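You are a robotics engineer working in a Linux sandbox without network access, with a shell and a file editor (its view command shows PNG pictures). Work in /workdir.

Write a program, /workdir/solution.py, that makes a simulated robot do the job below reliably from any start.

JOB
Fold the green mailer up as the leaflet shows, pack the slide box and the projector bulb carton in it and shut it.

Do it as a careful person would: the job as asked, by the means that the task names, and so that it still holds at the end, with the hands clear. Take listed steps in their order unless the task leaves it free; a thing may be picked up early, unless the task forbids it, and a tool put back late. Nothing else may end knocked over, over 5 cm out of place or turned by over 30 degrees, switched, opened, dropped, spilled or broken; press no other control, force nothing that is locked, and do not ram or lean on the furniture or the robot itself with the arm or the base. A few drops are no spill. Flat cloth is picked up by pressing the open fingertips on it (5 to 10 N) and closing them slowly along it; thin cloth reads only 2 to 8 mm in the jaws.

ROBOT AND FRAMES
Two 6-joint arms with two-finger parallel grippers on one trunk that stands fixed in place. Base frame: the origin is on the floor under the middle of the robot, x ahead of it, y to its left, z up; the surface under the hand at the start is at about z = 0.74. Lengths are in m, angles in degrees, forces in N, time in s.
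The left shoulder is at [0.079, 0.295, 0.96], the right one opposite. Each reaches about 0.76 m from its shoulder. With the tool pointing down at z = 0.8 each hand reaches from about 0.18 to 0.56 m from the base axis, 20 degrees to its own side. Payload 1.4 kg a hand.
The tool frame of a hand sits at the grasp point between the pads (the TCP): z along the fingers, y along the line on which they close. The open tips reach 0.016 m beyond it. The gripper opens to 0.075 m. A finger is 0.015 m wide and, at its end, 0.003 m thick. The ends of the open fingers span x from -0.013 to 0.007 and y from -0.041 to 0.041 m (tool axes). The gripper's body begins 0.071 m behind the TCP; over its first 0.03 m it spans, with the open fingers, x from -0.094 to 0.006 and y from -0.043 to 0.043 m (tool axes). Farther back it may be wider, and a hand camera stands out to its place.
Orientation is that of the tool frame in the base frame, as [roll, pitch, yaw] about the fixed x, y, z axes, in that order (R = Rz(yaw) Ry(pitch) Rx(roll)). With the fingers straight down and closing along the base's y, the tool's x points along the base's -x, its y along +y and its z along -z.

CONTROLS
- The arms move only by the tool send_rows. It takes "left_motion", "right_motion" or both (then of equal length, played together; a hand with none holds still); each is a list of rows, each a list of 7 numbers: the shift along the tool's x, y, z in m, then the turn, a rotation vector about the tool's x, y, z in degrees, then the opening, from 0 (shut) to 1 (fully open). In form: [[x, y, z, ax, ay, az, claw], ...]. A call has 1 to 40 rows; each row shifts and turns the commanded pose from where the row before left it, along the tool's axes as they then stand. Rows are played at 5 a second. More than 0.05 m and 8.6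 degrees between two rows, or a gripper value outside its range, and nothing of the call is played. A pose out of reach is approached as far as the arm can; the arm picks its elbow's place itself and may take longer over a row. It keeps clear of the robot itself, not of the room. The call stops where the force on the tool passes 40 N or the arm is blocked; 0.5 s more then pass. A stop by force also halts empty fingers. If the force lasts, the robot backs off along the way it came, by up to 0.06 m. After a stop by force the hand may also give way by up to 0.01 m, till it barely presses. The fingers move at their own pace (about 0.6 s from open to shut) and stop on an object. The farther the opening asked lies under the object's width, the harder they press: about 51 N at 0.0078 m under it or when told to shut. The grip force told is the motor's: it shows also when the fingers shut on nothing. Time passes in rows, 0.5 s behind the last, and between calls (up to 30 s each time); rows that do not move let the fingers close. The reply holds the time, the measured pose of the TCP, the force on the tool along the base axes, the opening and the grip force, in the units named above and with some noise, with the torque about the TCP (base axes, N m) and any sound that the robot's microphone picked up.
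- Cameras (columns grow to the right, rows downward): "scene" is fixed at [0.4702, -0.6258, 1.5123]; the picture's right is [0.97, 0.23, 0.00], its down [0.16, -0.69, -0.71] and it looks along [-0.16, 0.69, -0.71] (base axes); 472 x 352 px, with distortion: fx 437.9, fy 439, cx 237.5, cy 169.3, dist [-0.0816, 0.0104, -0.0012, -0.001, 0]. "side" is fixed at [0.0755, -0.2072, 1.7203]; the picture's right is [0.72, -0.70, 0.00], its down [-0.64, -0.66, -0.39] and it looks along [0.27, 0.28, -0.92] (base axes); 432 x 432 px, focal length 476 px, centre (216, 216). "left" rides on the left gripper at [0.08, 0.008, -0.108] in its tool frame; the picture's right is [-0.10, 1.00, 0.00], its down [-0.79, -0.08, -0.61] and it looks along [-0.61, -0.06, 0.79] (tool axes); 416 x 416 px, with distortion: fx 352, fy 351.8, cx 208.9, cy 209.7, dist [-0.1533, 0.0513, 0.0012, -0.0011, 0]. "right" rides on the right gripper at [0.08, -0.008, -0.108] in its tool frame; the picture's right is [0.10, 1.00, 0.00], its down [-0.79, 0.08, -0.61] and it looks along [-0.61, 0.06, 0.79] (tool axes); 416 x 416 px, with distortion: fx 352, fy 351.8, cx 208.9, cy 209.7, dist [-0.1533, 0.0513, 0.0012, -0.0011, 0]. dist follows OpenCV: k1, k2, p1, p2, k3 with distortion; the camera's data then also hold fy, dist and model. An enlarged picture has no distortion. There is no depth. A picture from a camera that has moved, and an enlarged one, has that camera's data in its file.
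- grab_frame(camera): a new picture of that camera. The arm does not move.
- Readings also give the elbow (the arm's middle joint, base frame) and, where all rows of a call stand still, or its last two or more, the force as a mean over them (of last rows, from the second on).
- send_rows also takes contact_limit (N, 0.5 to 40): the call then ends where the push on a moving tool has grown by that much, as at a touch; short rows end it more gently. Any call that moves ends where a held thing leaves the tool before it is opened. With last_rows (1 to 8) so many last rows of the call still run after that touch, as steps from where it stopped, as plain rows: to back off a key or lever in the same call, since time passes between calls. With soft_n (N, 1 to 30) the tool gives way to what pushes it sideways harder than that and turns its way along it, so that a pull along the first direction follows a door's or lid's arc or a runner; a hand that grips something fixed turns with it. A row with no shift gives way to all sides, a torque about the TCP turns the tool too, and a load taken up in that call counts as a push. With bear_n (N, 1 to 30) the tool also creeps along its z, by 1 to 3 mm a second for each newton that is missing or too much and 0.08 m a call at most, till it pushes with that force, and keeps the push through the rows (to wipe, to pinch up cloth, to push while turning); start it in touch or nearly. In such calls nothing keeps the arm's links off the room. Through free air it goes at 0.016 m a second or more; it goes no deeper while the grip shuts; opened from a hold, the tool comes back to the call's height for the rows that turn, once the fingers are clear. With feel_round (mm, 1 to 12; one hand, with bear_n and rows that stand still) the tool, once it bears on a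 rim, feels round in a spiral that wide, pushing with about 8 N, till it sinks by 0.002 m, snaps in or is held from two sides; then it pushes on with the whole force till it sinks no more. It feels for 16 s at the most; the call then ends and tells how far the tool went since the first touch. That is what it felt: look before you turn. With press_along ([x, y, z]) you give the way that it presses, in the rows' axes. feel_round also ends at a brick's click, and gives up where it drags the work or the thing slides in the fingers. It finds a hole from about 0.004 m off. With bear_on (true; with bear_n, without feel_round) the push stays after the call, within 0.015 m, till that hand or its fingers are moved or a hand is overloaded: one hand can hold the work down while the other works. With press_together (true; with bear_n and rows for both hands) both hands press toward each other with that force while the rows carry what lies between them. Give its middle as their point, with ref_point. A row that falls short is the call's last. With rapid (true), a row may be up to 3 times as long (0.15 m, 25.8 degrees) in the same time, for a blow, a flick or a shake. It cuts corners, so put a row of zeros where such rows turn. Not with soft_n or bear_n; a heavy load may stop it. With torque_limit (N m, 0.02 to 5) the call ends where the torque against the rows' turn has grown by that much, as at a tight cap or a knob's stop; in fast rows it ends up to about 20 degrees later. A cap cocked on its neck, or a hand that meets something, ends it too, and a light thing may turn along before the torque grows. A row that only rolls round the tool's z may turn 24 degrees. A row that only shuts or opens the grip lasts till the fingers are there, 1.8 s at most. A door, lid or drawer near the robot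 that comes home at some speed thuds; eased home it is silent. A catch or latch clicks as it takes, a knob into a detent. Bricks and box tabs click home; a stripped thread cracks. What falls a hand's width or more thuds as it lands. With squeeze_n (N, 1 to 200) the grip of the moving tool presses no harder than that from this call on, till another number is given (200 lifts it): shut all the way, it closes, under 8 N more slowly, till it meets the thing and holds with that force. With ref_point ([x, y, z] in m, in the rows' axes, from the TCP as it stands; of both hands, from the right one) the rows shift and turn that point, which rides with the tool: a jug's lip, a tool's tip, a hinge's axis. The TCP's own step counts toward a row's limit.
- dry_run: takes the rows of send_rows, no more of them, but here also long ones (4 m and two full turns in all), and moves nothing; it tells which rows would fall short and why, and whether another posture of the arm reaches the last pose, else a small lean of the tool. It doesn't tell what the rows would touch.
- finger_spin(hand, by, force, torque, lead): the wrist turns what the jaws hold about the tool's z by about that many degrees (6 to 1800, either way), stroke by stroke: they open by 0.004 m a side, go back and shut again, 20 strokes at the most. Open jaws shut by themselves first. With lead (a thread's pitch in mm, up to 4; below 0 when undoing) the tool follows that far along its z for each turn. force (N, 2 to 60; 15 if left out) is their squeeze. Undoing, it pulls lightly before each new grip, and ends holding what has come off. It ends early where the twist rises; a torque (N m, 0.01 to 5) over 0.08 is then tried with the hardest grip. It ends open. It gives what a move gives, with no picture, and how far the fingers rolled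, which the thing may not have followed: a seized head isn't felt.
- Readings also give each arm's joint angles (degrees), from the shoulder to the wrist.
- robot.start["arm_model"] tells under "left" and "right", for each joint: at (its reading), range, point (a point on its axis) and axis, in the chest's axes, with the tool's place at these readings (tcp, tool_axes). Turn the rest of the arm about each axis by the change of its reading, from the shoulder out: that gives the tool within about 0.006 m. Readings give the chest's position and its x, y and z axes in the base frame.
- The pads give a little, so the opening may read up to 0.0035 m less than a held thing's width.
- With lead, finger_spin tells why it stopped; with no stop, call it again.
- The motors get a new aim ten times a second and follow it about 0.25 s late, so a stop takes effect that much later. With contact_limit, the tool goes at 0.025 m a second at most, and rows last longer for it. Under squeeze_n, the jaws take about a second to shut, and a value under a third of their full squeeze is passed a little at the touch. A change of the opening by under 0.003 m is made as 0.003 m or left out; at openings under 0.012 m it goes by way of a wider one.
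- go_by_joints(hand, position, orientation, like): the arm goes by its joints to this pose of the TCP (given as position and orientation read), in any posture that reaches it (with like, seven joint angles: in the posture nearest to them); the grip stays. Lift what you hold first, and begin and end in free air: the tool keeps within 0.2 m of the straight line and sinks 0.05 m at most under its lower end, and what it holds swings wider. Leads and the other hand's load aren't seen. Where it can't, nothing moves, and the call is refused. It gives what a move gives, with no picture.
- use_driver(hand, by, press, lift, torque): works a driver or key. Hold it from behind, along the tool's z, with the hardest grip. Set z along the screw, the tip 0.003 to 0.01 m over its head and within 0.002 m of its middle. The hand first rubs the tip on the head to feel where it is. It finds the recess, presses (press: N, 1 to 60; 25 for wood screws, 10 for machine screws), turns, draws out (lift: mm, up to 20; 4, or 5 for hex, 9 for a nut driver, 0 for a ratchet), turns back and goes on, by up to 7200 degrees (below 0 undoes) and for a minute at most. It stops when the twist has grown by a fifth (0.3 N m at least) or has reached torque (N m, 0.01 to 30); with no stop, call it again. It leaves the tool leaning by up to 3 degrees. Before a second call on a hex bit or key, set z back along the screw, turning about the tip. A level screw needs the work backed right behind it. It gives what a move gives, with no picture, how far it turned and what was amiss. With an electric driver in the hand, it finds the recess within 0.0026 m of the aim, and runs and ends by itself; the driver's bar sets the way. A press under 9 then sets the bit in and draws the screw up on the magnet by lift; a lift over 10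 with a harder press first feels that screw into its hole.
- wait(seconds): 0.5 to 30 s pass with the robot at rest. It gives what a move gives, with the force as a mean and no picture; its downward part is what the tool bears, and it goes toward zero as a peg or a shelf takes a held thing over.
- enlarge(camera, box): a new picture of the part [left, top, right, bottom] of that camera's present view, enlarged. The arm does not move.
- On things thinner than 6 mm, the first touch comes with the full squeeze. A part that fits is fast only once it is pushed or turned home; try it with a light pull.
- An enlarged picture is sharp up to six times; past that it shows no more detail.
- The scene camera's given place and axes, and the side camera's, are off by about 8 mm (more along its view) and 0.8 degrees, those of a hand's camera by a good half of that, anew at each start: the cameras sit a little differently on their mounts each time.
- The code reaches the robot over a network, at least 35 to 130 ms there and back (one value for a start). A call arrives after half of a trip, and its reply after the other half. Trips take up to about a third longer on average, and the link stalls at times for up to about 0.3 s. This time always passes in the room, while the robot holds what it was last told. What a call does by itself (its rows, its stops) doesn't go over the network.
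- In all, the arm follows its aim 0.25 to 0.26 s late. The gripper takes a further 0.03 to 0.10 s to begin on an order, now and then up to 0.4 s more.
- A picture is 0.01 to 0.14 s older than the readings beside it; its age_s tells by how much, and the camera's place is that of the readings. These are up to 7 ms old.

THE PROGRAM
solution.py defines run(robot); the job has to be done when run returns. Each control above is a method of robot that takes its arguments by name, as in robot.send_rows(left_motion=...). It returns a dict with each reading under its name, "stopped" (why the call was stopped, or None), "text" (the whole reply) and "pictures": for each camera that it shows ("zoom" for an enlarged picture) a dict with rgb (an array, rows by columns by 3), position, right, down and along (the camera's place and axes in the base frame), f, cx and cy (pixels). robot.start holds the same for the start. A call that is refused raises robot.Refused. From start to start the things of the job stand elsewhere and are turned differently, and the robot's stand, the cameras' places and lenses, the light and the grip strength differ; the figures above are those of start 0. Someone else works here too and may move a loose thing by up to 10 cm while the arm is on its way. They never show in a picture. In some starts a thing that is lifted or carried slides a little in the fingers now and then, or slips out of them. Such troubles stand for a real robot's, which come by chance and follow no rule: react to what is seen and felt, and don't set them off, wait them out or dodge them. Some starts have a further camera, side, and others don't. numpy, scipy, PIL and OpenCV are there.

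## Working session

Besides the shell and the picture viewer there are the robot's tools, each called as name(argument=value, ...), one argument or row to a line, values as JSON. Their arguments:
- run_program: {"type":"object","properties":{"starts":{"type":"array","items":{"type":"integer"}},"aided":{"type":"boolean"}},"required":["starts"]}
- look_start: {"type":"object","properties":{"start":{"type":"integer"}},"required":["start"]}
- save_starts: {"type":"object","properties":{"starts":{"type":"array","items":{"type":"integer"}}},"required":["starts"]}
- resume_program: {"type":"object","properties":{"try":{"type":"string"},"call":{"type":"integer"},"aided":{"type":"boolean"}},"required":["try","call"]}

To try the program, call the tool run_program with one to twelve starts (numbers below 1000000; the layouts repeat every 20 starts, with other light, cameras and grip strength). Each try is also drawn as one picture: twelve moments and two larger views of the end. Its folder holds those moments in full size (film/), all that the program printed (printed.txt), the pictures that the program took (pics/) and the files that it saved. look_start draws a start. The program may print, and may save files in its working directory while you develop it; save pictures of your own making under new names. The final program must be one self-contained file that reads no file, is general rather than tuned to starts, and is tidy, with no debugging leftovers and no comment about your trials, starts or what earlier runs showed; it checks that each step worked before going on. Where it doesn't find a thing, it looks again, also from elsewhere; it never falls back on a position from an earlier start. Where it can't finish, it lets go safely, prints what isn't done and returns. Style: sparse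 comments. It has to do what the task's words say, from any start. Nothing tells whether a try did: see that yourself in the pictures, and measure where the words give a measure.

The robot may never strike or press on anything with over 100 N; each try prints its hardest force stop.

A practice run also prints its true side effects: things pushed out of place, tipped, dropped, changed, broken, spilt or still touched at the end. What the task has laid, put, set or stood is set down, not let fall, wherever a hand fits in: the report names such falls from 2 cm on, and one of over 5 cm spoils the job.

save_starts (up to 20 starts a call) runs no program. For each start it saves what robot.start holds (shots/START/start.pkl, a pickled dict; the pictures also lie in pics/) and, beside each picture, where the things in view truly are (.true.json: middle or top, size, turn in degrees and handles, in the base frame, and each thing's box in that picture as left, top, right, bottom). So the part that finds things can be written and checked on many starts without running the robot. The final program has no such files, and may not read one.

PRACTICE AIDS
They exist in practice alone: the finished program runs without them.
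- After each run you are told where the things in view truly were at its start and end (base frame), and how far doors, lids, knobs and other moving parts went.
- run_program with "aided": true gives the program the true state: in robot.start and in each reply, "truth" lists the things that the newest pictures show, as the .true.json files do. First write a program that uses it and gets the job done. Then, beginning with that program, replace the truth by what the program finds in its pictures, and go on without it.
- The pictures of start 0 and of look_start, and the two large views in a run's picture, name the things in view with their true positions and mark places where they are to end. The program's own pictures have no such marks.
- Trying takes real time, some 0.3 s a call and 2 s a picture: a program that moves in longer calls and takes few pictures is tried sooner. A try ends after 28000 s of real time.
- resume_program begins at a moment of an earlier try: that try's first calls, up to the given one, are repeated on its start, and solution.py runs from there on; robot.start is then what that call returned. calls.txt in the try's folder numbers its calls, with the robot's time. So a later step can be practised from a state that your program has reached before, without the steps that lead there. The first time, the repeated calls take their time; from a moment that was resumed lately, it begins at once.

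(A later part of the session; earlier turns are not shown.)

run_program(
  starts=[28,20,37,26,34,39,41,53,58,49],
  aided=true,
)

```text
start 28: the program ran to its end; ended at 894 s after 613 calls; force stops 0; side effects: none; picture: runs/135_start28/film.png
truly, at the start (base frame, m): green mailer middle [0.279, -0.001, 0.741], turned -83.0 degrees; slide box middle [0.383, 0.339, 0.749], turned -109.0 degrees; green mailer inside top [0.283, 0.0, 0.743], turned -83.0 degrees; projector bulb carton middle [0.42, -0.165, 0.749], turned -68.0 degrees; green mailer right outer wall middle [0.294, -0.116, 0.741], turned to -0.0 degrees (shut 90.0, open 0.0); green mailer right wall top middle [0.298, -0.151, 0.741], turned to -0.0 degrees (shut 90.0, open 0.0); green mailer right back ear middle [0.374, -0.092, 0.741], turned to 0.0 degrees (shut 90.0, open 0.0); green mailer left back ear middle [0.349, 0.111, 0.741], turned to 0.0 degrees (shut 90.0, open 0.0); green mailer right inner wall middle [0.303, -0.186, 0.741], turned to -0.0 degrees (shut 90.0, open 0.0); green mailer left lid wing middle [0.432, 0.115, 0.741], turned to 0.0 degrees (shut 90.0, open 0.0); green mailer left wall top middle [0.261, 0.15, 0.741], turned to -0.0 degrees (shut 90.0, open 0.0); green mailer left inner wall middle [0.256, 0.185, 0.741], turned to -0.0 degrees (shut 90.0, open 0.0); green mailer left outer wall middle [0.265, 0.114, 0.741], turned to -0.0 degrees (shut 90.0, open 0.0); green mailer back wall middle [0.363, 0.01, 0.741], turned to -0.0 degrees (shut 90.0, open 0.0); green mailer right lid wing middle [0.456, -0.075, 0.741], turned to 0.0 degrees (shut 90.0, open 0.0); green mailer front wall middle [0.196, -0.011, 0.741], turned to 0.0 degrees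 (shut 90.0, open 0.0)
truly, at the end (base frame, m): green mailer middle [0.367, -0.002, 0.741], turned -89.0 degrees; slide box middle [0.369, -0.007, 0.752], turned 92.0 degrees; green mailer inside top [0.371, -0.002, 0.743], turned -89.0 degrees; projector bulb carton middle [0.371, 0.002, 0.771], turned 91.0 degrees; cartridge fuse middle [0.271, -0.38, 0.761], turned -90.0 degrees; cartridge fuse middle [0.319, -0.38, 0.761], turned -90.0 degrees; main plug middle [0.39, -0.38, 0.772], turned -90.0 degrees; knurled panel nut middle [0.21, -0.409, 0.755], turned -90.0 degrees; fuse parts board middle [0.3, -0.38, 0.752], turned -90.0 degrees; knurled panel nut middle [0.21, -0.351, 0.755], turned -90.0 degrees; scrap tray middle [0.4, 0.615, 0.754], turned -90.0 degrees; panel cover middle [0.208, -0.63, 0.751], turned -90.0 degrees; fuse panel middle [0.375, -0.63, 0.763], turned -90.0 degrees; worn impeller middle [0.22, 0.66, 0.753], turned -90.0 degrees; steel wing nut middle [0.294, 0.796, 0.917], turned -90.0 degrees; green mailer right wall top middle [0.369, -0.082, 0.807], turned to 82.9 degrees (shut 90.0, open 0.0)
truly, parts that move: green mailer right outer wall turns from 90 (shut) to 0 (open) degrees: -0 at the start, -9 to 90.5 on the way, 89.6 at the end; green mailer right wall top turns from 90 (shut) to 0 (open) degrees: -0 at the start, -1.2 to 99.1 on the way, 82.9 at the end; green mailer right back ear turns from 90 (shut) to 0 (open) degrees: 0 at the start, -33.5 to 171.6 on the way, 89.5 at the end; green mailer left back ear turns from 90 (shut) to 0 (open) degrees: 0 at the start, -28 to 169.1 on the way, 89.5 at the end; green mailer right inner wall turns from 90 (shut) to 0 (open) degrees: -0 at the start, -0 to 107.9 on the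 way, 96.5 at the end; green mailer left lid wing turns from 90 (shut) to 0 (open) degrees: 0 at the start, -1.5 to 172 on the way, 97.4 at the end; green mailer left wall top turns from 90 (shut) to 0 (open) degrees: -0 at the start, -0 to 97.2 on the way, 83 at the end; green mailer left inner wall turns from 90 (shut) to 0 (open) degrees: -0 at the start, -0 to 110.1 on the way, 96.3 at the end

start 20: the program ran to its end; ended at 851 s after 535 calls; force stops 0; side effects: none; picture: runs/135_start20/film.png
truly, at the start (base frame, m): green mailer middle [0.27, 0.08, 0.741], turned -87.0 degrees; slide box middle [0.387, 0.28, 0.749], turned 113.0 degrees; green mailer inside top [0.274, 0.08, 0.743], turned -87.0 degrees; projector bulb carton middle [0.422, -0.182, 0.749], turned -169.0 degrees; green mailer right outer wall middle [0.275, -0.036, 0.741], turned to -0.0 degrees (shut 90.0, open 0.0); green mailer right wall top middle [0.277, -0.072, 0.741], turned to -0.0 degrees (shut 90.0, open 0.0); green mailer right inner wall middle [0.279, -0.107, 0.741], turned to -0.0 degrees (shut 90.0, open 0.0); green mailer right front ear middle [0.192, -0.026, 0.741], turned to -0.0 degrees (shut 90.0, open 0.0); green mailer right back ear middle [0.357, -0.019, 0.741], turned to 0.0 degrees (shut 90.0, open 0.0); green mailer front wall middle [0.187, 0.076, 0.741], turned to 0.0 degrees (shut 90.0, open 0.0); green mailer back wall middle [0.354, 0.083, 0.741], turned to -0.0 degrees (shut 90.0, open 0.0); green mailer right lid wing middle [0.441, -0.009, 0.741], turned to 0.0 degrees (shut 90.0, open 0.0); green mailer left outer wall middle [0.265, 0.196, 0.741], turned to -0.0 degrees (shut 90.0, open 0.0); green mailer left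 wall top middle [0.264, 0.231, 0.741], turned to -0.0 degrees (shut 90.0, open 0.0); green mailer left back ear middle [0.348, 0.186, 0.741], turned to 0.0 degrees (shut 90.0, open 0.0); green mailer lid middle [0.437, 0.087, 0.741], turned to -0.0 degrees (shut 90.0, open 0.0)
truly, at the end (base frame, m): green mailer middle [0.377, 0.01, 0.741], turned -90.0 degrees; slide box middle [0.374, 0.009, 0.752], turned 92.0 degrees; projector bulb carton middle [0.374, 0.011, 0.771], turned -88.0 degrees; cartridge fuse middle [0.271, -0.48, 0.761], turned -90.0 degrees; cartridge fuse middle [0.319, -0.48, 0.761], turned -90.0 degrees; knurled panel nut middle [0.21, -0.451, 0.755], turned -90.0 degrees; main plug middle [0.39, -0.48, 0.772], turned -90.0 degrees; fuse parts board middle [0.3, -0.48, 0.752], turned -90.0 degrees; knurled panel nut middle [0.21, -0.509, 0.755], turned -90.0 degrees; worn impeller middle [0.22, 0.56, 0.753], turned -90.0 degrees; scrap tray middle [0.4, 0.515, 0.754], turned -90.0 degrees; steel wing nut middle [0.294, 0.696, 0.917], turned -90.0 degrees; pump strainer middle [0.325, 0.75, 0.904], turned -90.0 degrees; pump housing middle [0.334, 0.742, 0.869], turned -90.0 degrees; steel wing nut middle [0.387, 0.75, 0.917], turned -90.0 degrees; pump gasket middle [0.325, 0.75, 0.841], turned -90.0 degrees
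truly, parts that move: green mailer right outer wall turns from 90 (shut) to 0 (open) degrees: -0 at the start, -1.3 to 90.5 on the way, 89.6 at the end; green mailer right wall top turns from 90 (shut) to 0 (open) degrees: -0 at the start, -1 to 99.1 on the way, 83 at the end; green mailer right inner wall turns from 90 (shut) to 0 (open) degrees: -0 at the start, -0 to 110.5 on the way, 96.4 at the end; green mailer right front ear turns from 90 (shut) to 0 (open) degrees: -0 at the start, -9.7 to 172 on the way, 89.5 at the end; green mailer right back ear turns from 90 (shut) to 0 (open) degrees: 0 at the start, -15 to 170 on the way, 89.5 at the end; green mailer front wall turns from 90 (shut) to 0 (open) degrees: 0 at the start, 0 to 141.2 on the way, 89.2 at the end; green mailer back wall turns from 90 (shut) to 0 (open) degrees: -0 at the start, -0 to 99.8 on the way, 91.2 at the end; green mailer right lid wing turns from 90 (shut) to 0 (open) degrees: 0 at the start, -1 to 172 on the way, 95.5 at the end

start 37: the program ran to its end; ended at 834 s after 544 calls; force stops 0; side effects: none; picture: runs/135_start37/film.png
truly, at the start (base frame, m): green mailer middle [0.283, 0.124, 0.741], turned -66.0 degrees; slide box middle [0.388, 0.392, 0.749], turned -74.0 degrees; green mailer inside top [0.286, 0.125, 0.743], turned -66.0 degrees; projector bulb carton middle [0.385, -0.162, 0.749], turned 47.0 degrees; green mailer right front ear middle [0.25, -0.004, 0.741], turned to -0.0 degrees (shut 90.0, open 0.0); green mailer right wall top middle [0.345, -0.015, 0.741], turned to -0.0 degrees (shut 90.0, open 0.0); green mailer right outer wall middle [0.331, 0.018, 0.741], turned to -0.0 degrees (shut 90.0, open 0.0); green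 mailer right inner wall middle [0.36, -0.046, 0.741], turned to -0.0 degrees (shut 90.0, open 0.0); green mailer left back ear middle [0.316, 0.251, 0.741], turned to 0.0 degrees (shut 90.0, open 0.0); green mailer front wall middle [0.207, 0.089, 0.741], turned to 0.0 degrees (shut 90.0, open 0.0); green mailer left outer wall middle [0.235, 0.229, 0.741], turned to -0.0 degrees (shut 90.0, open 0.0); green mailer left wall top middle [0.22, 0.262, 0.741], turned to -0.0 degrees (shut 90.0, open 0.0); green mailer right back ear middle [0.4, 0.064, 0.741], turned to 0.0 degrees (shut 90.0, open 0.0); green mailer left inner wall middle [0.206, 0.294, 0.741], turned to -0.0 degrees (shut 90.0, open 0.0); green mailer left lid wing middle [0.395, 0.28, 0.741], turned to 0.0 degrees (shut 90.0, open 0.0); green mailer back wall middle [0.359, 0.158, 0.741], turned to -0.0 degrees (shut 90.0, open 0.0)
truly, at the end (base frame, m): green mailer middle [0.391, 0.004, 0.741], turned -91.0 degrees; slide box middle [0.392, 0.002, 0.752], turned -91.0 degrees; projector bulb carton middle [0.394, 0.006, 0.771], turned 89.0 degrees; cartridge fuse middle [0.271, -0.38, 0.761], turned -90.0 degrees; cartridge fuse middle [0.319, -0.38, 0.761], turned -90.0 degrees; main plug middle [0.39, -0.38, 0.772], turned -90.0 degrees; knurled panel nut middle [0.21, -0.409, 0.755], turned -90.0 degrees; fuse parts board middle [0.3, -0.38, 0.752], turned -90.0 degrees; knurled panel nut middle [0.21, -0.351, 0.755], turned -90.0 degrees; panel cover middle [0.208, -0.63, 0.751], turned -90.0 degrees; scrap tray middle [0.4, 0.615, 0.754], turned -90.0 degrees; fuse panel middle [0.375, -0.63, 0.763], turned -90.0 degrees; green mailer left wall top middle [0.392, 0.084, 0.807], turned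 to 82.5 degrees (shut 90.0, open 0.0); fuse panel leaflet middle [0.589, -0.63, 0.873], turned -90.0 degrees; green mailer right wall top middle [0.39, -0.076, 0.807], turned to 81.8 degrees (shut 90.0, open 0.0); green mailer left front ear middle [0.362, 0.084, 0.773], turned to 89.5 degrees (shut 90.0, open 0.0)
truly, parts that move: green mailer right front ear turns from 90 (shut) to 0 (open) degrees: -0 at the start, -28.9 to 172 on the way, 89.5 at the end; green mailer right wall top turns from 90 (shut) to 0 (open) degrees: -0 at the start, -1 to 99.1 on the way, 81.8 at the end; green mailer right outer wall turns from 90 (shut) to 0 (open) degrees: -0 at the start, -4 to 90.5 on the way, 89.6 at the end; green mailer right inner wall turns from 90 (shut) to 0 (open) degrees: -0 at the start, -0.1 to 110 on the way, 97.5 at the end; green mailer left back ear turns from 90 (shut) to 0 (open) degrees: 0 at the start, -21.1 to 172 on the way, 89.5 at the end; green mailer front wall turns from 90 (shut) to 0 (open) degrees: 0 at the start, 0 to 148.9 on the way, 89.2 at the end; green mailer left outer wall turns from 90 (shut) to 0 (open) degrees: -0 at the start, -1.1 to 90.5 on the way, 89.6 at the end; green mailer left wall top turns from 90 (shut) to 0 (open) degrees: -0 at the start, -0 to 98.3 on the way, 82.5 at the end

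start 26: the program ran to its end; ended at 1016 s after 658 calls; force stops 0; side effects: none; picture: runs/135_start26/film.png
truly, at the start (base frame, m): green mailer middle [0.283, 0.184, 0.741], turned -124.0 degrees; slide box middle [0.484, 0.311, 0.749], turned 95.0 degrees; green mailer inside top [0.287, 0.181, 0.743], turned -124.0 degrees; projector bulb carton middle [0.302, -0.078, 0.749], turned -52.0 degrees; green mailer right back ear middle [0.295, 0.053, 0.741], turned to 0.0 degrees (shut 90.0, open 0.0); green mailer left front ear middle [0.272, 0.315, 0.741], turned to -0.0 degrees (shut 90.0, open 0.0); green mailer right wall top middle [0.199, 0.058, 0.741], turned to -0.0 degrees (shut 90.0, open 0.0); green mailer right outer wall middle [0.219, 0.087, 0.741], turned to -0.0 degrees (shut 90.0, open 0.0); green mailer right inner wall middle [0.179, 0.029, 0.741], turned to -0.0 degrees (shut 90.0, open 0.0); green mailer right lid wing middle [0.368, 0.012, 0.741], turned to 0.0 degrees (shut 90.0, open 0.0); green mailer left outer wall middle [0.348, 0.28, 0.741], turned to -0.0 degrees (shut 90.0, open 0.0); green mailer left wall top middle [0.368, 0.31, 0.741], turned to -0.0 degrees (shut 90.0, open 0.0); green mailer left inner wall middle [0.387, 0.339, 0.741], turned to -0.0 degrees (shut 90.0, open 0.0); green mailer front wall middle [0.214, 0.23, 0.741], turned to 0.0 degrees (shut 90.0, open 0.0); green mailer back wall middle [0.353, 0.137, 0.741], turned to -0.0 degrees (shut 90.0, open 0.0); green mailer lid middle [0.422, 0.091, 0.741], turned to -0.0 degrees (shut 90.0, open 0.0)
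truly, at the end (base frame, m): green mailer middle [0.447, 0.001, 0.741], turned -121.0 degrees; slide box middle [0.446, 0.002, 0.752], turned 58.0 degrees; green mailer inside top [0.451, -0.001, 0.743], turned -121.0 degrees; projector bulb carton middle [0.448, -0.003, 0.771], turned 59.0 degrees; cartridge fuse middle [0.271, -0.38, 0.761], turned -90.0 degrees; cartridge fuse middle [0.319, -0.38, 0.761], turned -90.0 degrees; main plug middle [0.39, -0.38, 0.772], turned -90.0 degrees; knurled panel nut middle [0.21, -0.409, 0.755], turned -90.0 degrees; fuse parts board middle [0.3, -0.38, 0.752], turned -90.0 degrees; knurled panel nut middle [0.21, -0.351, 0.755], turned -90.0 degrees; panel cover middle [0.208, -0.63, 0.751], turned -90.0 degrees; scrap tray middle [0.4, 0.615, 0.754], turned -90.0 degrees; fuse panel middle [0.375, -0.63, 0.763], turned -90.0 degrees; worn impeller middle [0.22, 0.66, 0.753], turned -90.0 degrees; fuse panel leaflet middle [0.589, -0.63, 0.873], turned -90.0 degrees; green mailer right wall top middle [0.406, -0.067, 0.807], turned to 82.6 degrees (shut 90.0, open 0.0)
truly, parts that move: green mailer right back ear turns from 90 (shut) to 0 (open) degrees: 0 at the start, -32.7 to 172 on the way, 89.5 at the end; green mailer left front ear turns from 90 (shut) to 0 (open) degrees: -0 at the start, -27.8 to 172 on the way, 89.5 at the end; green mailer right wall top turns from 90 (shut) to 0 (open) degrees: -0 at the start, -1 to 99.1 on the way, 82.6 at the end; green mailer right outer wall turns from 90 (shut) to 0 (open) degrees: -0 at the start, -8.9 to 90.5 on the way, 89.6 at the end; green mailer right inner wall turns from 90 (shut) to 0 (open) degrees: -0 at the start, -0.1 to 110.4 on the way, 96.7 at the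 end; green mailer right lid wing turns from 90 (shut) to 0 (open) degrees: 0 at the start, -0.1 to 172 on the way, 96.8 at the end; green mailer left outer wall turns from 90 (shut) to 0 (open) degrees: -0 at the start, -0.7 to 90.5 on the way, 89.6 at the end; green mailer left wall top turns from 90 (shut) to 0 (open) degrees: -0 at the start, -0.3 to 99 on the way, 83.1 at the end

start 34: the program ran to its end; ended at 787 s after 495 calls; force stops 1, the hardest at 40 N; side effects: none; picture: runs/135_start34/film.png
truly, at the start (base frame, m): green mailer middle [0.294, 0.06, 0.741], turned -89.0 degrees; slide box middle [0.56, 0.434, 0.749], turned 132.0 degrees; green mailer inside top [0.298, 0.06, 0.743], turned -89.0 degrees; projector bulb carton middle [0.462, -0.13, 0.749], turned -60.0 degrees; cartridge fuse middle [0.321, -0.38, 0.761], turned -90.0 degrees; knurled panel nut middle [0.26, -0.409, 0.755], turned -90.0 degrees; cartridge fuse middle [0.369, -0.38, 0.761], turned -90.0 degrees; knurled panel nut middle [0.26, -0.351, 0.755], turned -90.0 degrees; fuse parts board middle [0.35, -0.38, 0.752], turned -90.0 degrees; main plug middle [0.44, -0.38, 0.772], turned -90.0 degrees; worn impeller middle [0.27, 0.66, 0.753], turned -90.0 degrees; panel cover middle [0.258, -0.63, 0.751], turned -90.0 degrees; steel wing nut middle [0.344, 0.796, 0.917], turned -90.0 degrees; fuse panel middle [0.425, -0.63, 0.763], turned -90.0 degrees; scrap tray middle [0.45, 0.615, 0.754], turned -90.0 degrees; green mailer right inner wall middle [0.298, -0.127, 0.741], turned to -0.0 degrees (shut 90.0, open 0.0)
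truly, at the end (base frame, m): green mailer middle [0.363, 0.0, 0.741], turned -88.0 degrees; slide box middle [0.363, 0.002, 0.752], turned 92.0 degrees; green mailer inside top [0.367, 0.0, 0.743], turned -88.0 degrees; projector bulb carton middle [0.449, -0.272, 0.749], turned 0.0 degrees; knurled panel nut middle [0.26, -0.409, 0.755], turned -90.0 degrees; cartridge fuse middle [0.321, -0.38, 0.761], turned -90.0 degrees; knurled panel nut middle [0.26, -0.351, 0.755], turned -90.0 degrees; cartridge fuse middle [0.369, -0.38, 0.761], turned -90.0 degrees; fuse parts board middle [0.35, -0.38, 0.752], turned -90.0 degrees; main plug middle [0.44, -0.38, 0.772], turned -90.0 degrees; panel cover middle [0.258, -0.63, 0.751], turned -90.0 degrees; worn impeller middle [0.27, 0.66, 0.753], turned -90.0 degrees; scrap tray middle [0.45, 0.615, 0.754], turned -90.0 degrees; fuse panel middle [0.425, -0.63, 0.763], turned -90.0 degrees; green mailer left lid wing middle [0.414, 0.097, 0.856], turned to 1.0 degrees (shut 90.0, open 0.0); green mailer right lid wing middle [0.42, -0.095, 0.856], turned to -0.7 degrees (shut 90.0, open 0.0)
truly, parts that move: green mailer right inner wall turns from 90 (shut) to 0 (open) degrees: -0 at the start, -0 to 108.7 on the way, 97 at the end; green mailer left inner wall turns from 90 (shut) to 0 (open) degrees: -0 at the start, -0 to 109.8 on the way, 98.6 at the end; green mailer left wall top turns from 90 (shut) to 0 (open) degrees: -0 at the start, -0.3 to 92.3 on the way, 80.7 at the end; green mailer left outer wall turns from 90 (shut) to 0 (open) degrees: -0 at the start, -1.1 to 90.7 on the way, 89.6 at the end; green mailer back wall turns from 90 (shut) to 0 (open) degrees: -0 at the start, -0 to 101.6 on the way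, 89.1 at the end; green mailer left back ear turns from 90 (shut) to 0 (open) degrees: 0 at the start, -14.6 to 167.8 on the way, 89.5 at the end; green mailer lid turns from 90 (shut) to 0 (open) degrees: -0 at the start, -2.6 to 0.3 on the way, -0.7 at the end; green mailer right back ear turns from 90 (shut) to 0 (open) degrees: 0 at the start, -14.6 to 172 on the way, 89.7 at the end

start 39: the program ran to its end; ended at 946 s after 591 calls; force stops 0; side effects: none; picture: runs/135_start39/film.png
truly, at the start (base frame, m): green mailer middle [0.247, -0.025, 0.741], turned -65.0 degrees; slide box middle [0.377, 0.215, 0.749], turned -173.0 degrees; green mailer inside top [0.251, -0.024, 0.743], turned -65.0 degrees; projector bulb carton middle [0.482, -0.277, 0.749], turned -90.0 degrees; cartridge fuse middle [0.319, -0.53, 0.761], turned -90.0 degrees; main plug middle [0.39, -0.53, 0.772], turned -90.0 degrees; cartridge fuse middle [0.271, -0.53, 0.761], turned -90.0 degrees; fuse parts board middle [0.3, -0.53, 0.752], turned -90.0 degrees; knurled panel nut middle [0.21, -0.501, 0.755], turned -90.0 degrees; green mailer left back ear middle [0.279, 0.103, 0.741], turned to 0.0 degrees (shut 90.0, open 0.0); green mailer left outer wall middle [0.199, 0.08, 0.741], turned to -0.0 degrees (shut 90.0, open 0.0); green mailer left wall top middle [0.184, 0.113, 0.741], turned to -0.0 degrees (shut 90.0, open 0.0); green mailer back wall middle [0.324, 0.01, 0.741], turned to -0.0 degrees (shut 90.0, open 0.0); green mailer left lid wing middle [0.358, 0.131, 0.741], turned to 0.0 degrees (shut 90.0, open 0.0); green mailer left inner wall middle [0.169, 0.144, 0.741], turned to -0.0 degrees (shut 90.0, open 0.0); green mailer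 lid middle [0.398, 0.045, 0.741], turned to -0.0 degrees (shut 90.0, open 0.0)
truly, at the end (base frame, m): green mailer middle [0.374, 0.006, 0.741], turned -88.0 degrees; slide box middle [0.376, 0.002, 0.752], turned 92.0 degrees; green mailer inside top [0.378, 0.007, 0.743], turned -88.0 degrees; projector bulb carton middle [0.376, 0.009, 0.771], turned 92.0 degrees; cartridge fuse middle [0.271, -0.53, 0.761], turned -90.0 degrees; knurled panel nut middle [0.21, -0.501, 0.755], turned -90.0 degrees; cartridge fuse middle [0.319, -0.53, 0.761], turned -90.0 degrees; main plug middle [0.39, -0.53, 0.772], turned -90.0 degrees; fuse parts board middle [0.3, -0.53, 0.752], turned -90.0 degrees; worn impeller middle [0.22, 0.51, 0.753], turned -90.0 degrees; scrap tray middle [0.4, 0.465, 0.754], turned -90.0 degrees; knurled panel nut middle [0.21, -0.559, 0.755], turned -90.0 degrees; pump strainer middle [0.325, 0.7, 0.904], turned -90.0 degrees; pump housing middle [0.334, 0.692, 0.869], turned -90.0 degrees; pump gasket middle [0.325, 0.7, 0.841], turned -90.0 degrees; pump motor middle [0.325, 0.7, 0.828], turned -90.0 degrees
truly, parts that move: green mailer left back ear turns from 90 (shut) to 0 (open) degrees: 0 at the start, -27.7 to 172 on the way, 89.5 at the end; green mailer left outer wall turns from 90 (shut) to 0 (open) degrees: -0 at the start, -0.9 to 90.5 on the way, 89.6 at the end; green mailer left wall top turns from 90 (shut) to 0 (open) degrees: -0 at the start, -0 to 98.9 on the way, 82.3 at the end; green mailer back wall turns from 90 (shut) to 0 (open) degrees: -0 at the start, -0 to 101.6 on the way, 91.2 at the end; green mailer left lid wing turns from 90 (shut) to 0 (open) degrees: 0 at the start, -2.3 to 172 on the way, 97.3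 at the end; green mailer left inner wall turns from 90 (shut) to 0 (open) degrees: -0 at the start, -0.2 to 109.6 on the way, 97 at the end; green mailer lid turns from 90 (shut) to 0 (open) degrees: -0 at the start, -9.8 to 91.5 on the way, 91.5 at the end; green mailer right inner wall turns from 90 (shut) to 0 (open) degrees: -0 at the start, -0 to 109.7 on the way, 93.4 at the end

start 41: the program ran to its end; ended at 915 s after 554 calls; force stops 1, the hardest at 40 N; side effects: none; picture: runs/135_start41/film.png
truly, at the start (base frame, m): green mailer middle [0.289, -0.032, 0.741], turned -78.0 degrees; slide box middle [0.599, 0.169, 0.749], turned 170.0 degrees; green mailer inside top [0.293, -0.032, 0.743], turned -78.0 degrees; projector bulb carton middle [0.365, -0.361, 0.749], turned 165.0 degrees; steel wing nut middle [0.344, 0.596, 0.917], turned -90.0 degrees; worn impeller middle [0.27, 0.46, 0.753], turned -90.0 degrees; pump strainer middle [0.375, 0.65, 0.904], turned -90.0 degrees; pump housing middle [0.384, 0.642, 0.869], turned -90.0 degrees; pump gasket middle [0.375, 0.65, 0.841], turned -90.0 degrees; steel wing nut middle [0.437, 0.65, 0.917], turned -90.0 degrees; green mailer right inner wall middle [0.328, -0.215, 0.741], turned to -0.0 degrees (shut 90.0, open 0.0); scrap tray middle [0.45, 0.415, 0.754], turned -90.0 degrees; green mailer right wall top middle [0.32, -0.181, 0.741], turned to -0.0 degrees (shut 90.0, open 0.0); pump motor middle [0.375, 0.65, 0.828], turned -90.0 degrees; green mailer right outer wall middle [0.313, -0.146, 0.741], turned to -0.0 degrees (shut 90.0, open 0.0); green mailer right front ear middle [0.23, -0.15, 0.741], turned to -0.0 degrees (shut 90.0, open 0.0)
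truly, at the end (base frame, m): green mailer middle [0.438, 0.004, 0.741], turned -118.0 degrees; slide box middle [0.435, -0.002, 0.752], turned 62.0 degrees; green mailer inside top [0.441, 0.002, 0.743], turned -118.0 degrees; projector bulb carton middle [0.441, 0.0, 0.771], turned -118.0 degrees; worn impeller middle [0.27, 0.46, 0.753], turned -90.0 degrees; knurled panel nut middle [0.26, -0.551, 0.755], turned -90.0 degrees; cartridge fuse middle [0.321, -0.58, 0.761], turned -90.0 degrees; cartridge fuse middle [0.369, -0.58, 0.761], turned -90.0 degrees; scrap tray middle [0.45, 0.415, 0.754], turned -90.0 degrees; knurled panel nut middle [0.26, -0.609, 0.755], turned -90.0 degrees; fuse parts board middle [0.35, -0.58, 0.752], turned -90.0 degrees; green mailer right wall top middle [0.4, -0.067, 0.806], turned to 91.7 degrees (shut 90.0, open 0.0); green mailer right lid wing middle [0.407, -0.058, 0.83], turned to 96.6 degrees (shut 90.0, open 0.0); green mailer right outer wall middle [0.398, -0.07, 0.774], turned to 89.6 degrees (shut 90.0, open 0.0); green mailer right back ear middle [0.426, -0.08, 0.773], turned to 90.0 degrees (shut 90.0, open 0.0); green mailer right inner wall middle [0.402, -0.063, 0.775], turned to 87.6 degrees (shut 90.0, open 0.0)
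truly, parts that move: green mailer right inner wall turns from 90 (shut) to 0 (open) degrees: -0 at the start, -0 to 110.3 on the way, 87.6 at the end; green mailer right wall top turns from 90 (shut) to 0 (open) degrees: -0 at the start, -1 to 99.1 on the way, 91.7 at the end; green mailer right outer wall turns from 90 (shut) to 0 (open) degrees: -0 at the start, -2.9 to 90.5 on the way, 89.6 at the end; green mailer right front ear turns from 90 (shut) to 0 (open) degrees: -0 at the start, -20.4 to 172 on the way, 90 at the end; green mailer left inner wall turns from 90 (shut) to 0 (open) degrees: -0 at the start, -0.1 to 109.8 on the way, 93.5 at the end; green mailer left wall top turns from 90 (shut) to 0 (open) degrees: -0 at the start, -0 to 98.4 on the way, 85.8 at the end; green mailer right back ear turns from 90 (shut) to 0 (open) degrees: 0 at the start, -24.5 to 172 on the way, 90 at the end; green mailer left outer wall turns from 90 (shut) to 0 (open) degrees: -0 at the start, -0.1 to 90.6 on the way, 89.6 at the end

start 53: the program ran to its end; ended at 922 s after 662 calls; force stops 0; side effects: none; picture: runs/135_start53/film.png
truly, at the start (base frame, m): green mailer middle [0.3, 0.041, 0.741], turned -92.0 degrees; slide box middle [0.473, 0.268, 0.749], turned 179.0 degrees; green mailer inside top [0.304, 0.041, 0.743], turned -92.0 degrees; projector bulb carton middle [0.524, -0.243, 0.749], turned 118.0 degrees; knurled panel nut middle [0.26, -0.459, 0.755], turned -90.0 degrees; cartridge fuse middle [0.321, -0.43, 0.761], turned -90.0 degrees; knurled panel nut middle [0.26, -0.401, 0.755], turned -90.0 degrees; cartridge fuse middle [0.369, -0.43, 0.761], turned -90.0 degrees; green mailer left wall top middle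 [0.306, 0.193, 0.741], turned to -0.0 degrees (shut 90.0, open 0.0); green mailer left outer wall middle [0.304, 0.157, 0.741], turned to -0.0 degrees (shut 90.0, open 0.0); green mailer left inner wall middle [0.307, 0.228, 0.741], turned to -0.0 degrees (shut 90.0, open 0.0); green mailer left back ear middle [0.386, 0.141, 0.741], turned to 0.0 degrees (shut 90.0, open 0.0); fuse parts board middle [0.35, -0.43, 0.752], turned -90.0 degrees; main plug middle [0.44, -0.43, 0.772], turned -90.0 degrees; green mailer left front ear middle [0.221, 0.147, 0.741], turned to -0.0 degrees (shut 90.0, open 0.0); green mailer left lid wing middle [0.47, 0.131, 0.741], turned to 0.0 degrees (shut 90.0, open 0.0)
truly, at the end (base frame, m): green mailer middle [0.485, 0.002, 0.741], turned -139.0 degrees; slide box middle [0.488, 0.002, 0.752], turned 41.0 degrees; projector bulb carton middle [0.487, -0.001, 0.771], turned -139.0 degrees; cartridge fuse middle [0.321, -0.43, 0.761], turned -90.0 degrees; knurled panel nut middle [0.26, -0.401, 0.755], turned -90.0 degrees; knurled panel nut middle [0.26, -0.459, 0.755], turned -90.0 degrees; cartridge fuse middle [0.369, -0.43, 0.761], turned -90.0 degrees; fuse parts board middle [0.35, -0.43, 0.752], turned -90.0 degrees; main plug middle [0.44, -0.43, 0.772], turned -90.0 degrees; worn impeller middle [0.27, 0.61, 0.753], turned -90.0 degrees; scrap tray middle [0.45, 0.565, 0.754], turned -90.0 degrees; panel cover middle [0.258, -0.68, 0.751], turned -90.0 degrees; fuse panel middle [0.425, -0.68, 0.763], turned -90.0 degrees; pump strainer middle [0.375, 0.8, 0.904], turned -90.0 degrees; pump housing middle [0.384, 0.792, 0.869], turned -90.0 degrees; pump gasket middle [0.375, 0.8, 0.841], turned -90.0 degrees
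truly, parts that move: green mailer left wall top turns from 90 (shut) to 0 (open) degrees: -0 at the start, -0 to 90.9 on the way, 85.8 at the end; green mailer left outer wall turns from 90 (shut) to 0 (open) degrees: -0 at the start, -0.1 to 90.6 on the way, 89.6 at the end; green mailer left inner wall turns from 90 (shut) to 0 (open) degrees: -0 at the start, -0.1 to 110.5 on the way, 93.6 at the end; green mailer left back ear turns from 90 (shut) to 0 (open) degrees: 0 at the start, -14.8 to 169.9 on the way, 89.5 at the end; green mailer left front ear turns from 90 (shut) to 0 (open) degrees: -0 at the start, -20.5 to 172 on the way, 89.5 at the end; green mailer left lid wing turns from 90 (shut) to 0 (open) degrees: 0 at the start, 0 to 172 on the way, 96.8 at the end; green mailer back wall turns from 90 (shut) to 0 (open) degrees: -0 at the start, -0 to 94.7 on the way, 89.5 at the end; green mailer right back ear turns from 90 (shut) to 0 (open) degrees: 0 at the start, -14.3 to 171.8 on the way, 89.5 at the end

start 58: the program ran to its end; ended at 934 s after 619 calls; force stops 0; side effects: none; picture: runs/135_start58/film.png
truly, at the start (base frame, m): green mailer middle [0.336, -0.103, 0.741], turned -91.0 degrees; slide box middle [0.49, 0.253, 0.749], turned -8.0 degrees; green mailer inside top [0.34, -0.103, 0.743], turned -91.0 degrees; projector bulb carton middle [0.543, -0.367, 0.749], turned -74.0 degrees; knurled panel nut middle [0.26, -0.551, 0.755], turned -90.0 degrees; worn impeller middle [0.27, 0.46, 0.753], turned -90.0 degrees; knurled panel nut middle [0.26, -0.609, 0.755], turned -90.0 degrees; cartridge fuse middle [0.321, -0.58, 0.761], turned -90.0 degrees; pump strainer middle [0.375, 0.65, 0.904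], turned -90.0 degrees; cartridge fuse middle [0.369, -0.58, 0.761], turned -90.0 degrees; pump housing middle [0.384, 0.642, 0.869], turned -90.0 degrees; fuse parts board middle [0.35, -0.58, 0.752], turned -90.0 degrees; pump gasket middle [0.375, 0.65, 0.841], turned -90.0 degrees; scrap tray middle [0.45, 0.415, 0.754], turned -90.0 degrees; main plug middle [0.44, -0.58, 0.772], turned -90.0 degrees; pump motor middle [0.375, 0.65, 0.828], turned -90.0 degrees
truly, at the end (base frame, m): green mailer middle [0.505, -0.024, 0.741], turned -136.0 degrees; slide box middle [0.505, -0.023, 0.752], turned -136.0 degrees; green mailer inside top [0.508, -0.027, 0.743], turned -136.0 degrees; projector bulb carton middle [0.504, -0.023, 0.771], turned 45.0 degrees; worn impeller middle [0.27, 0.46, 0.753], turned -90.0 degrees; knurled panel nut middle [0.26, -0.551, 0.755], turned -90.0 degrees; pump strainer middle [0.375, 0.65, 0.904], turned -90.0 degrees; pump housing middle [0.384, 0.642, 0.869], turned -90.0 degrees; cartridge fuse middle [0.321, -0.58, 0.761], turned -90.0 degrees; scrap tray middle [0.45, 0.415, 0.754], turned -90.0 degrees; cartridge fuse middle [0.369, -0.58, 0.761], turned -90.0 degrees; knurled panel nut middle [0.26, -0.609, 0.755], turned -90.0 degrees; fuse parts board middle [0.35, -0.58, 0.752], turned -90.0 degrees; main plug middle [0.44, -0.58, 0.772], turned -90.0 degrees; pump motor middle [0.375, 0.65, 0.828], turned -90.0 degrees; green mailer right wall top middle [0.448, -0.08, 0.806], turned to 92.3 degrees (shut 90.0, open 0.0)
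truly, parts that move: green mailer right inner wall turns from 90 (shut) to 0 (open) degrees: -0 at the start, -0 to 104.4 on the way, 87.1 at the end; green mailer right wall top turns from 90 (shut) to 0 (open) degrees: -0 at the start, -1.1 to 99.1 on the way, 92.3 at the end; green mailer back wall turns from 90 (shut) to 0 (open) degrees: -0 at the start, -0 to 96.5 on the way, 90.8 at the end; green mailer left back ear turns from 90 (shut) to 0 (open) degrees: 0 at the start, -27.7 to 165.7 on the way, 89.5 at the end; green mailer lid turns from 90 (shut) to 0 (open) degrees: -0 at the start, -6.1 to 86.5 on the way, 52.8 at the end; green mailer left outer wall turns from 90 (shut) to 0 (open) degrees: -0 at the start, -0.1 to 90.4 on the way, 89.6 at the end; green mailer right back ear turns from 90 (shut) to 0 (open) degrees: 0 at the start, -33.3 to 172 on the way, 90 at the end; green mailer left lid wing turns from 90 (shut) to 0 (open) degrees: 0 at the start, 0 to 172 on the way, 96.9 at the end

start 49: the program ran to its end; ended at 825 s after 523 calls; force stops 0; side effects: none; picture: runs/135_start49/film.png
truly, at the start (base frame, m): green mailer middle [0.37, 0.002, 0.741], turned -107.0 degrees; slide box middle [0.516, 0.308, 0.749], turned -102.0 degrees; green mailer inside top [0.374, 0.001, 0.743], turned -107.0 degrees; projector bulb carton middle [0.555, -0.176, 0.749], turned -148.0 degrees; knurled panel nut middle [0.31, -0.409, 0.755], turned -90.0 degrees; worn impeller middle [0.32, 0.66, 0.753], turned -90.0 degrees; knurled panel nut middle [0.31, -0.351, 0.755], turned -90.0 degrees; cartridge fuse middle [0.371, -0.38, 0.761], turned -90.0 degrees; cartridge fuse middle [0.419, -0.38, 0.761], turned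 -90.0 degrees; scrap tray middle [0.5, 0.615, 0.754], turned -90.0 degrees; fuse parts board middle [0.4, -0.38, 0.752], turned -90.0 degrees; panel cover middle [0.308, -0.63, 0.751], turned -90.0 degrees; main plug middle [0.49, -0.38, 0.772], turned -90.0 degrees; green mailer right inner wall middle [0.314, -0.176, 0.741], turned to -0.0 degrees (shut 90.0, open 0.0); fuse panel middle [0.475, -0.63, 0.763], turned -90.0 degrees; green mailer right wall top middle [0.324, -0.143, 0.741], turned to -0.0 degrees (shut 90.0, open 0.0)
truly, at the end (base frame, m): green mailer middle [0.39, 0.005, 0.741], turned -87.0 degrees; slide box middle [0.393, 0.007, 0.752], turned 93.0 degrees; green mailer inside top [0.394, 0.005, 0.743], turned -87.0 degrees; projector bulb carton middle [0.391, 0.006, 0.771], turned -88.0 degrees; knurled panel nut middle [0.31, -0.409, 0.755], turned -90.0 degrees; knurled panel nut middle [0.31, -0.351, 0.755], turned -90.0 degrees; cartridge fuse middle [0.371, -0.38, 0.761], turned -90.0 degrees; cartridge fuse middle [0.419, -0.38, 0.761], turned -90.0 degrees; fuse parts board middle [0.4, -0.38, 0.752], turned -90.0 degrees; main plug middle [0.49, -0.38, 0.772], turned -90.0 degrees; panel cover middle [0.308, -0.63, 0.751], turned -90.0 degrees; fuse panel middle [0.475, -0.63, 0.763], turned -90.0 degrees; scrap tray middle [0.5, 0.615, 0.754], turned -90.0 degrees; green mailer left lid wing middle [0.421, 0.075, 0.859], turned to 97.4 degrees (shut 90.0, open 0.0); green mailer left wall top middle [0.386, 0.085, 0.807], turned to 80.4 degrees (shut 90.0, open 0.0); green mailer right lid wing middle [0.429, -0.07, 0.859], turned to 77.8 degrees (shut 90.0, open 0.0)
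truly, parts that move: green mailer right inner wall turns from 90 (shut) to 0 (open) degrees: -0 at the start, -0.1 to 107.3 on the way, 95.9 at the end; green mailer right wall top turns from 90 (shut) to 0 (open) degrees: -0 at the start, -1 to 99.1 on the way, 83.4 at the end; green mailer left inner wall turns from 90 (shut) to 0 (open) degrees: -0 at the start, -0.1 to 109.4 on the way, 98.8 at the end; green mailer back wall turns from 90 (shut) to 0 (open) degrees: -0 at the start, -0 to 101.6 on the way, 89.2 at the end; green mailer left back ear turns from 90 (shut) to 0 (open) degrees: 0 at the start, -15.2 to 169.3 on the way, 89.5 at the end; green mailer left outer wall turns from 90 (shut) to 0 (open) degrees: -0 at the start, -1.2 to 90.6 on the way, 89.6 at the end; green mailer right back ear turns from 90 (shut) to 0 (open) degrees: 0 at the start, -14.3 to 172 on the way, 89.4 at the end; green mailer front wall turns from 90 (shut) to 0 (open) degrees: 0 at the start, 0 to 144.6 on the way, 89.6 at the end
```

```bash
cd /workdir; cat st.sh lg.sh b.sh; cat exp.py; ./st.sh 135 2
```

```text
#!/bin/bash
# st.sh run n : how each ended
for d in runs/$1_start*; do echo "#### ${d##*_} $(grep '==' $d/log.txt | tail -1) $(grep -i error $d/printed.txt | tail -1 | cut -c1-150)"; grep -v '^==\|^end' $d/log.txt | tail -${2:-1} | cut -c1-200; done
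#!/bin/bash
# lg.sh run from_stage [to_stage] : part of each log
for d in runs/$1_start*; do echo "#### ${d##*_}"; awk -v a="$2" -v b="$3" 'BEGIN{p=(a=="")} p{print} $1=="=="&&$2==a{p=1} $1=="=="&&$2==b{exit}' $d/log.txt | cut -c1-170; done
#!/bin/bash
# b.sh [last stage]
cat src/base.py src/model.py src/arms.py src/tools.py src/room.py src/sight.py src/eyes.py src/job.py src/devkit.py exp.py > solution.py
echo "LAST = '$1'" >> solution.py
python3 -m pyflakes solution.py 2>/dev/null | head; python3 -c "import ast;ast.parse(open('solution.py').read())"


_jinit, _lay = Job.__init__, Job.lay_lid
def _ji(self, robot):
    h = int(round(robot.start['left_position'][0] * 1e4))
    if h % 2 and robot.start['time'] == 0:
        robot.start['pictures'].pop('side', None)
    _jinit(self, robot)
    self.inject = h // 2 % 2
    print('cams', list(self.eyes.lens), 'inject', self.inject)
def _ll(self):
    keep = FORK[1].copy()
    if self.inject:
        FORK[1, 3:] = 96
    self.inject = 0
    try:
        return _lay(self)
    finally:
        FORK[1] = keep
Job.__init__, Job.lay_lid = _ji, _ll
#### start20 == close 535 t=851 
lid l [-42 10 66] e [2 3 -1] g74.7 
 @533 shut [377 8] 1   li=90? Rin=93/96
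#### start26 == lid_flaps 544 t=842 
 @648 locate [438 5] -31   li=41? Rin=93?
TROUBLE the crease 'lid' does not stay folded
#### start28 == pack 515 t=734 
 @603 overfold [364 -6] 1   Rwi=31?
TROUBLE the crease 'right wing' does not stay folded
#### start34 == right_wall 362 t=551 
 @486 lay_in [362 0] 2   
TROUBLE the slide box does not lie in the box
#### start37 == close 544 t=834 
lid l [-40 7 66] e [2 0 -2] g75.0 
 @542 shut [377 4] -1   li=90?
#### start39 == close 591 t=946 
lid l [-39 8 66] e [-2 4 -2] g75.0 
 @589 shut [369 9] 3   li=89?
#### start41 == lid_flaps 454 t=741 
 @545 locate [447 1] -28   li=48?
TROUBLE the crease 'lid' does not stay folded
#### start49 == pack 424 t=661 
 @514 overfold [366 3] -0   Rwi=32/78 Rto=86?
TROUBLE the crease 'right wing' does not stay folded
#### start53 == lid_flaps 528 t=741 
 @652 locate [487 -2] -50   li=40? Rto=86? Rin=93?
TROUBLE the crease 'lid' does not stay folded
#### start58 == lid_flaps 484 t=740 
 @610 locate [502 -21] -45   li=56? Rto=86? Rin=93?
TROUBLE the crease 'lid' does not stay folded
```

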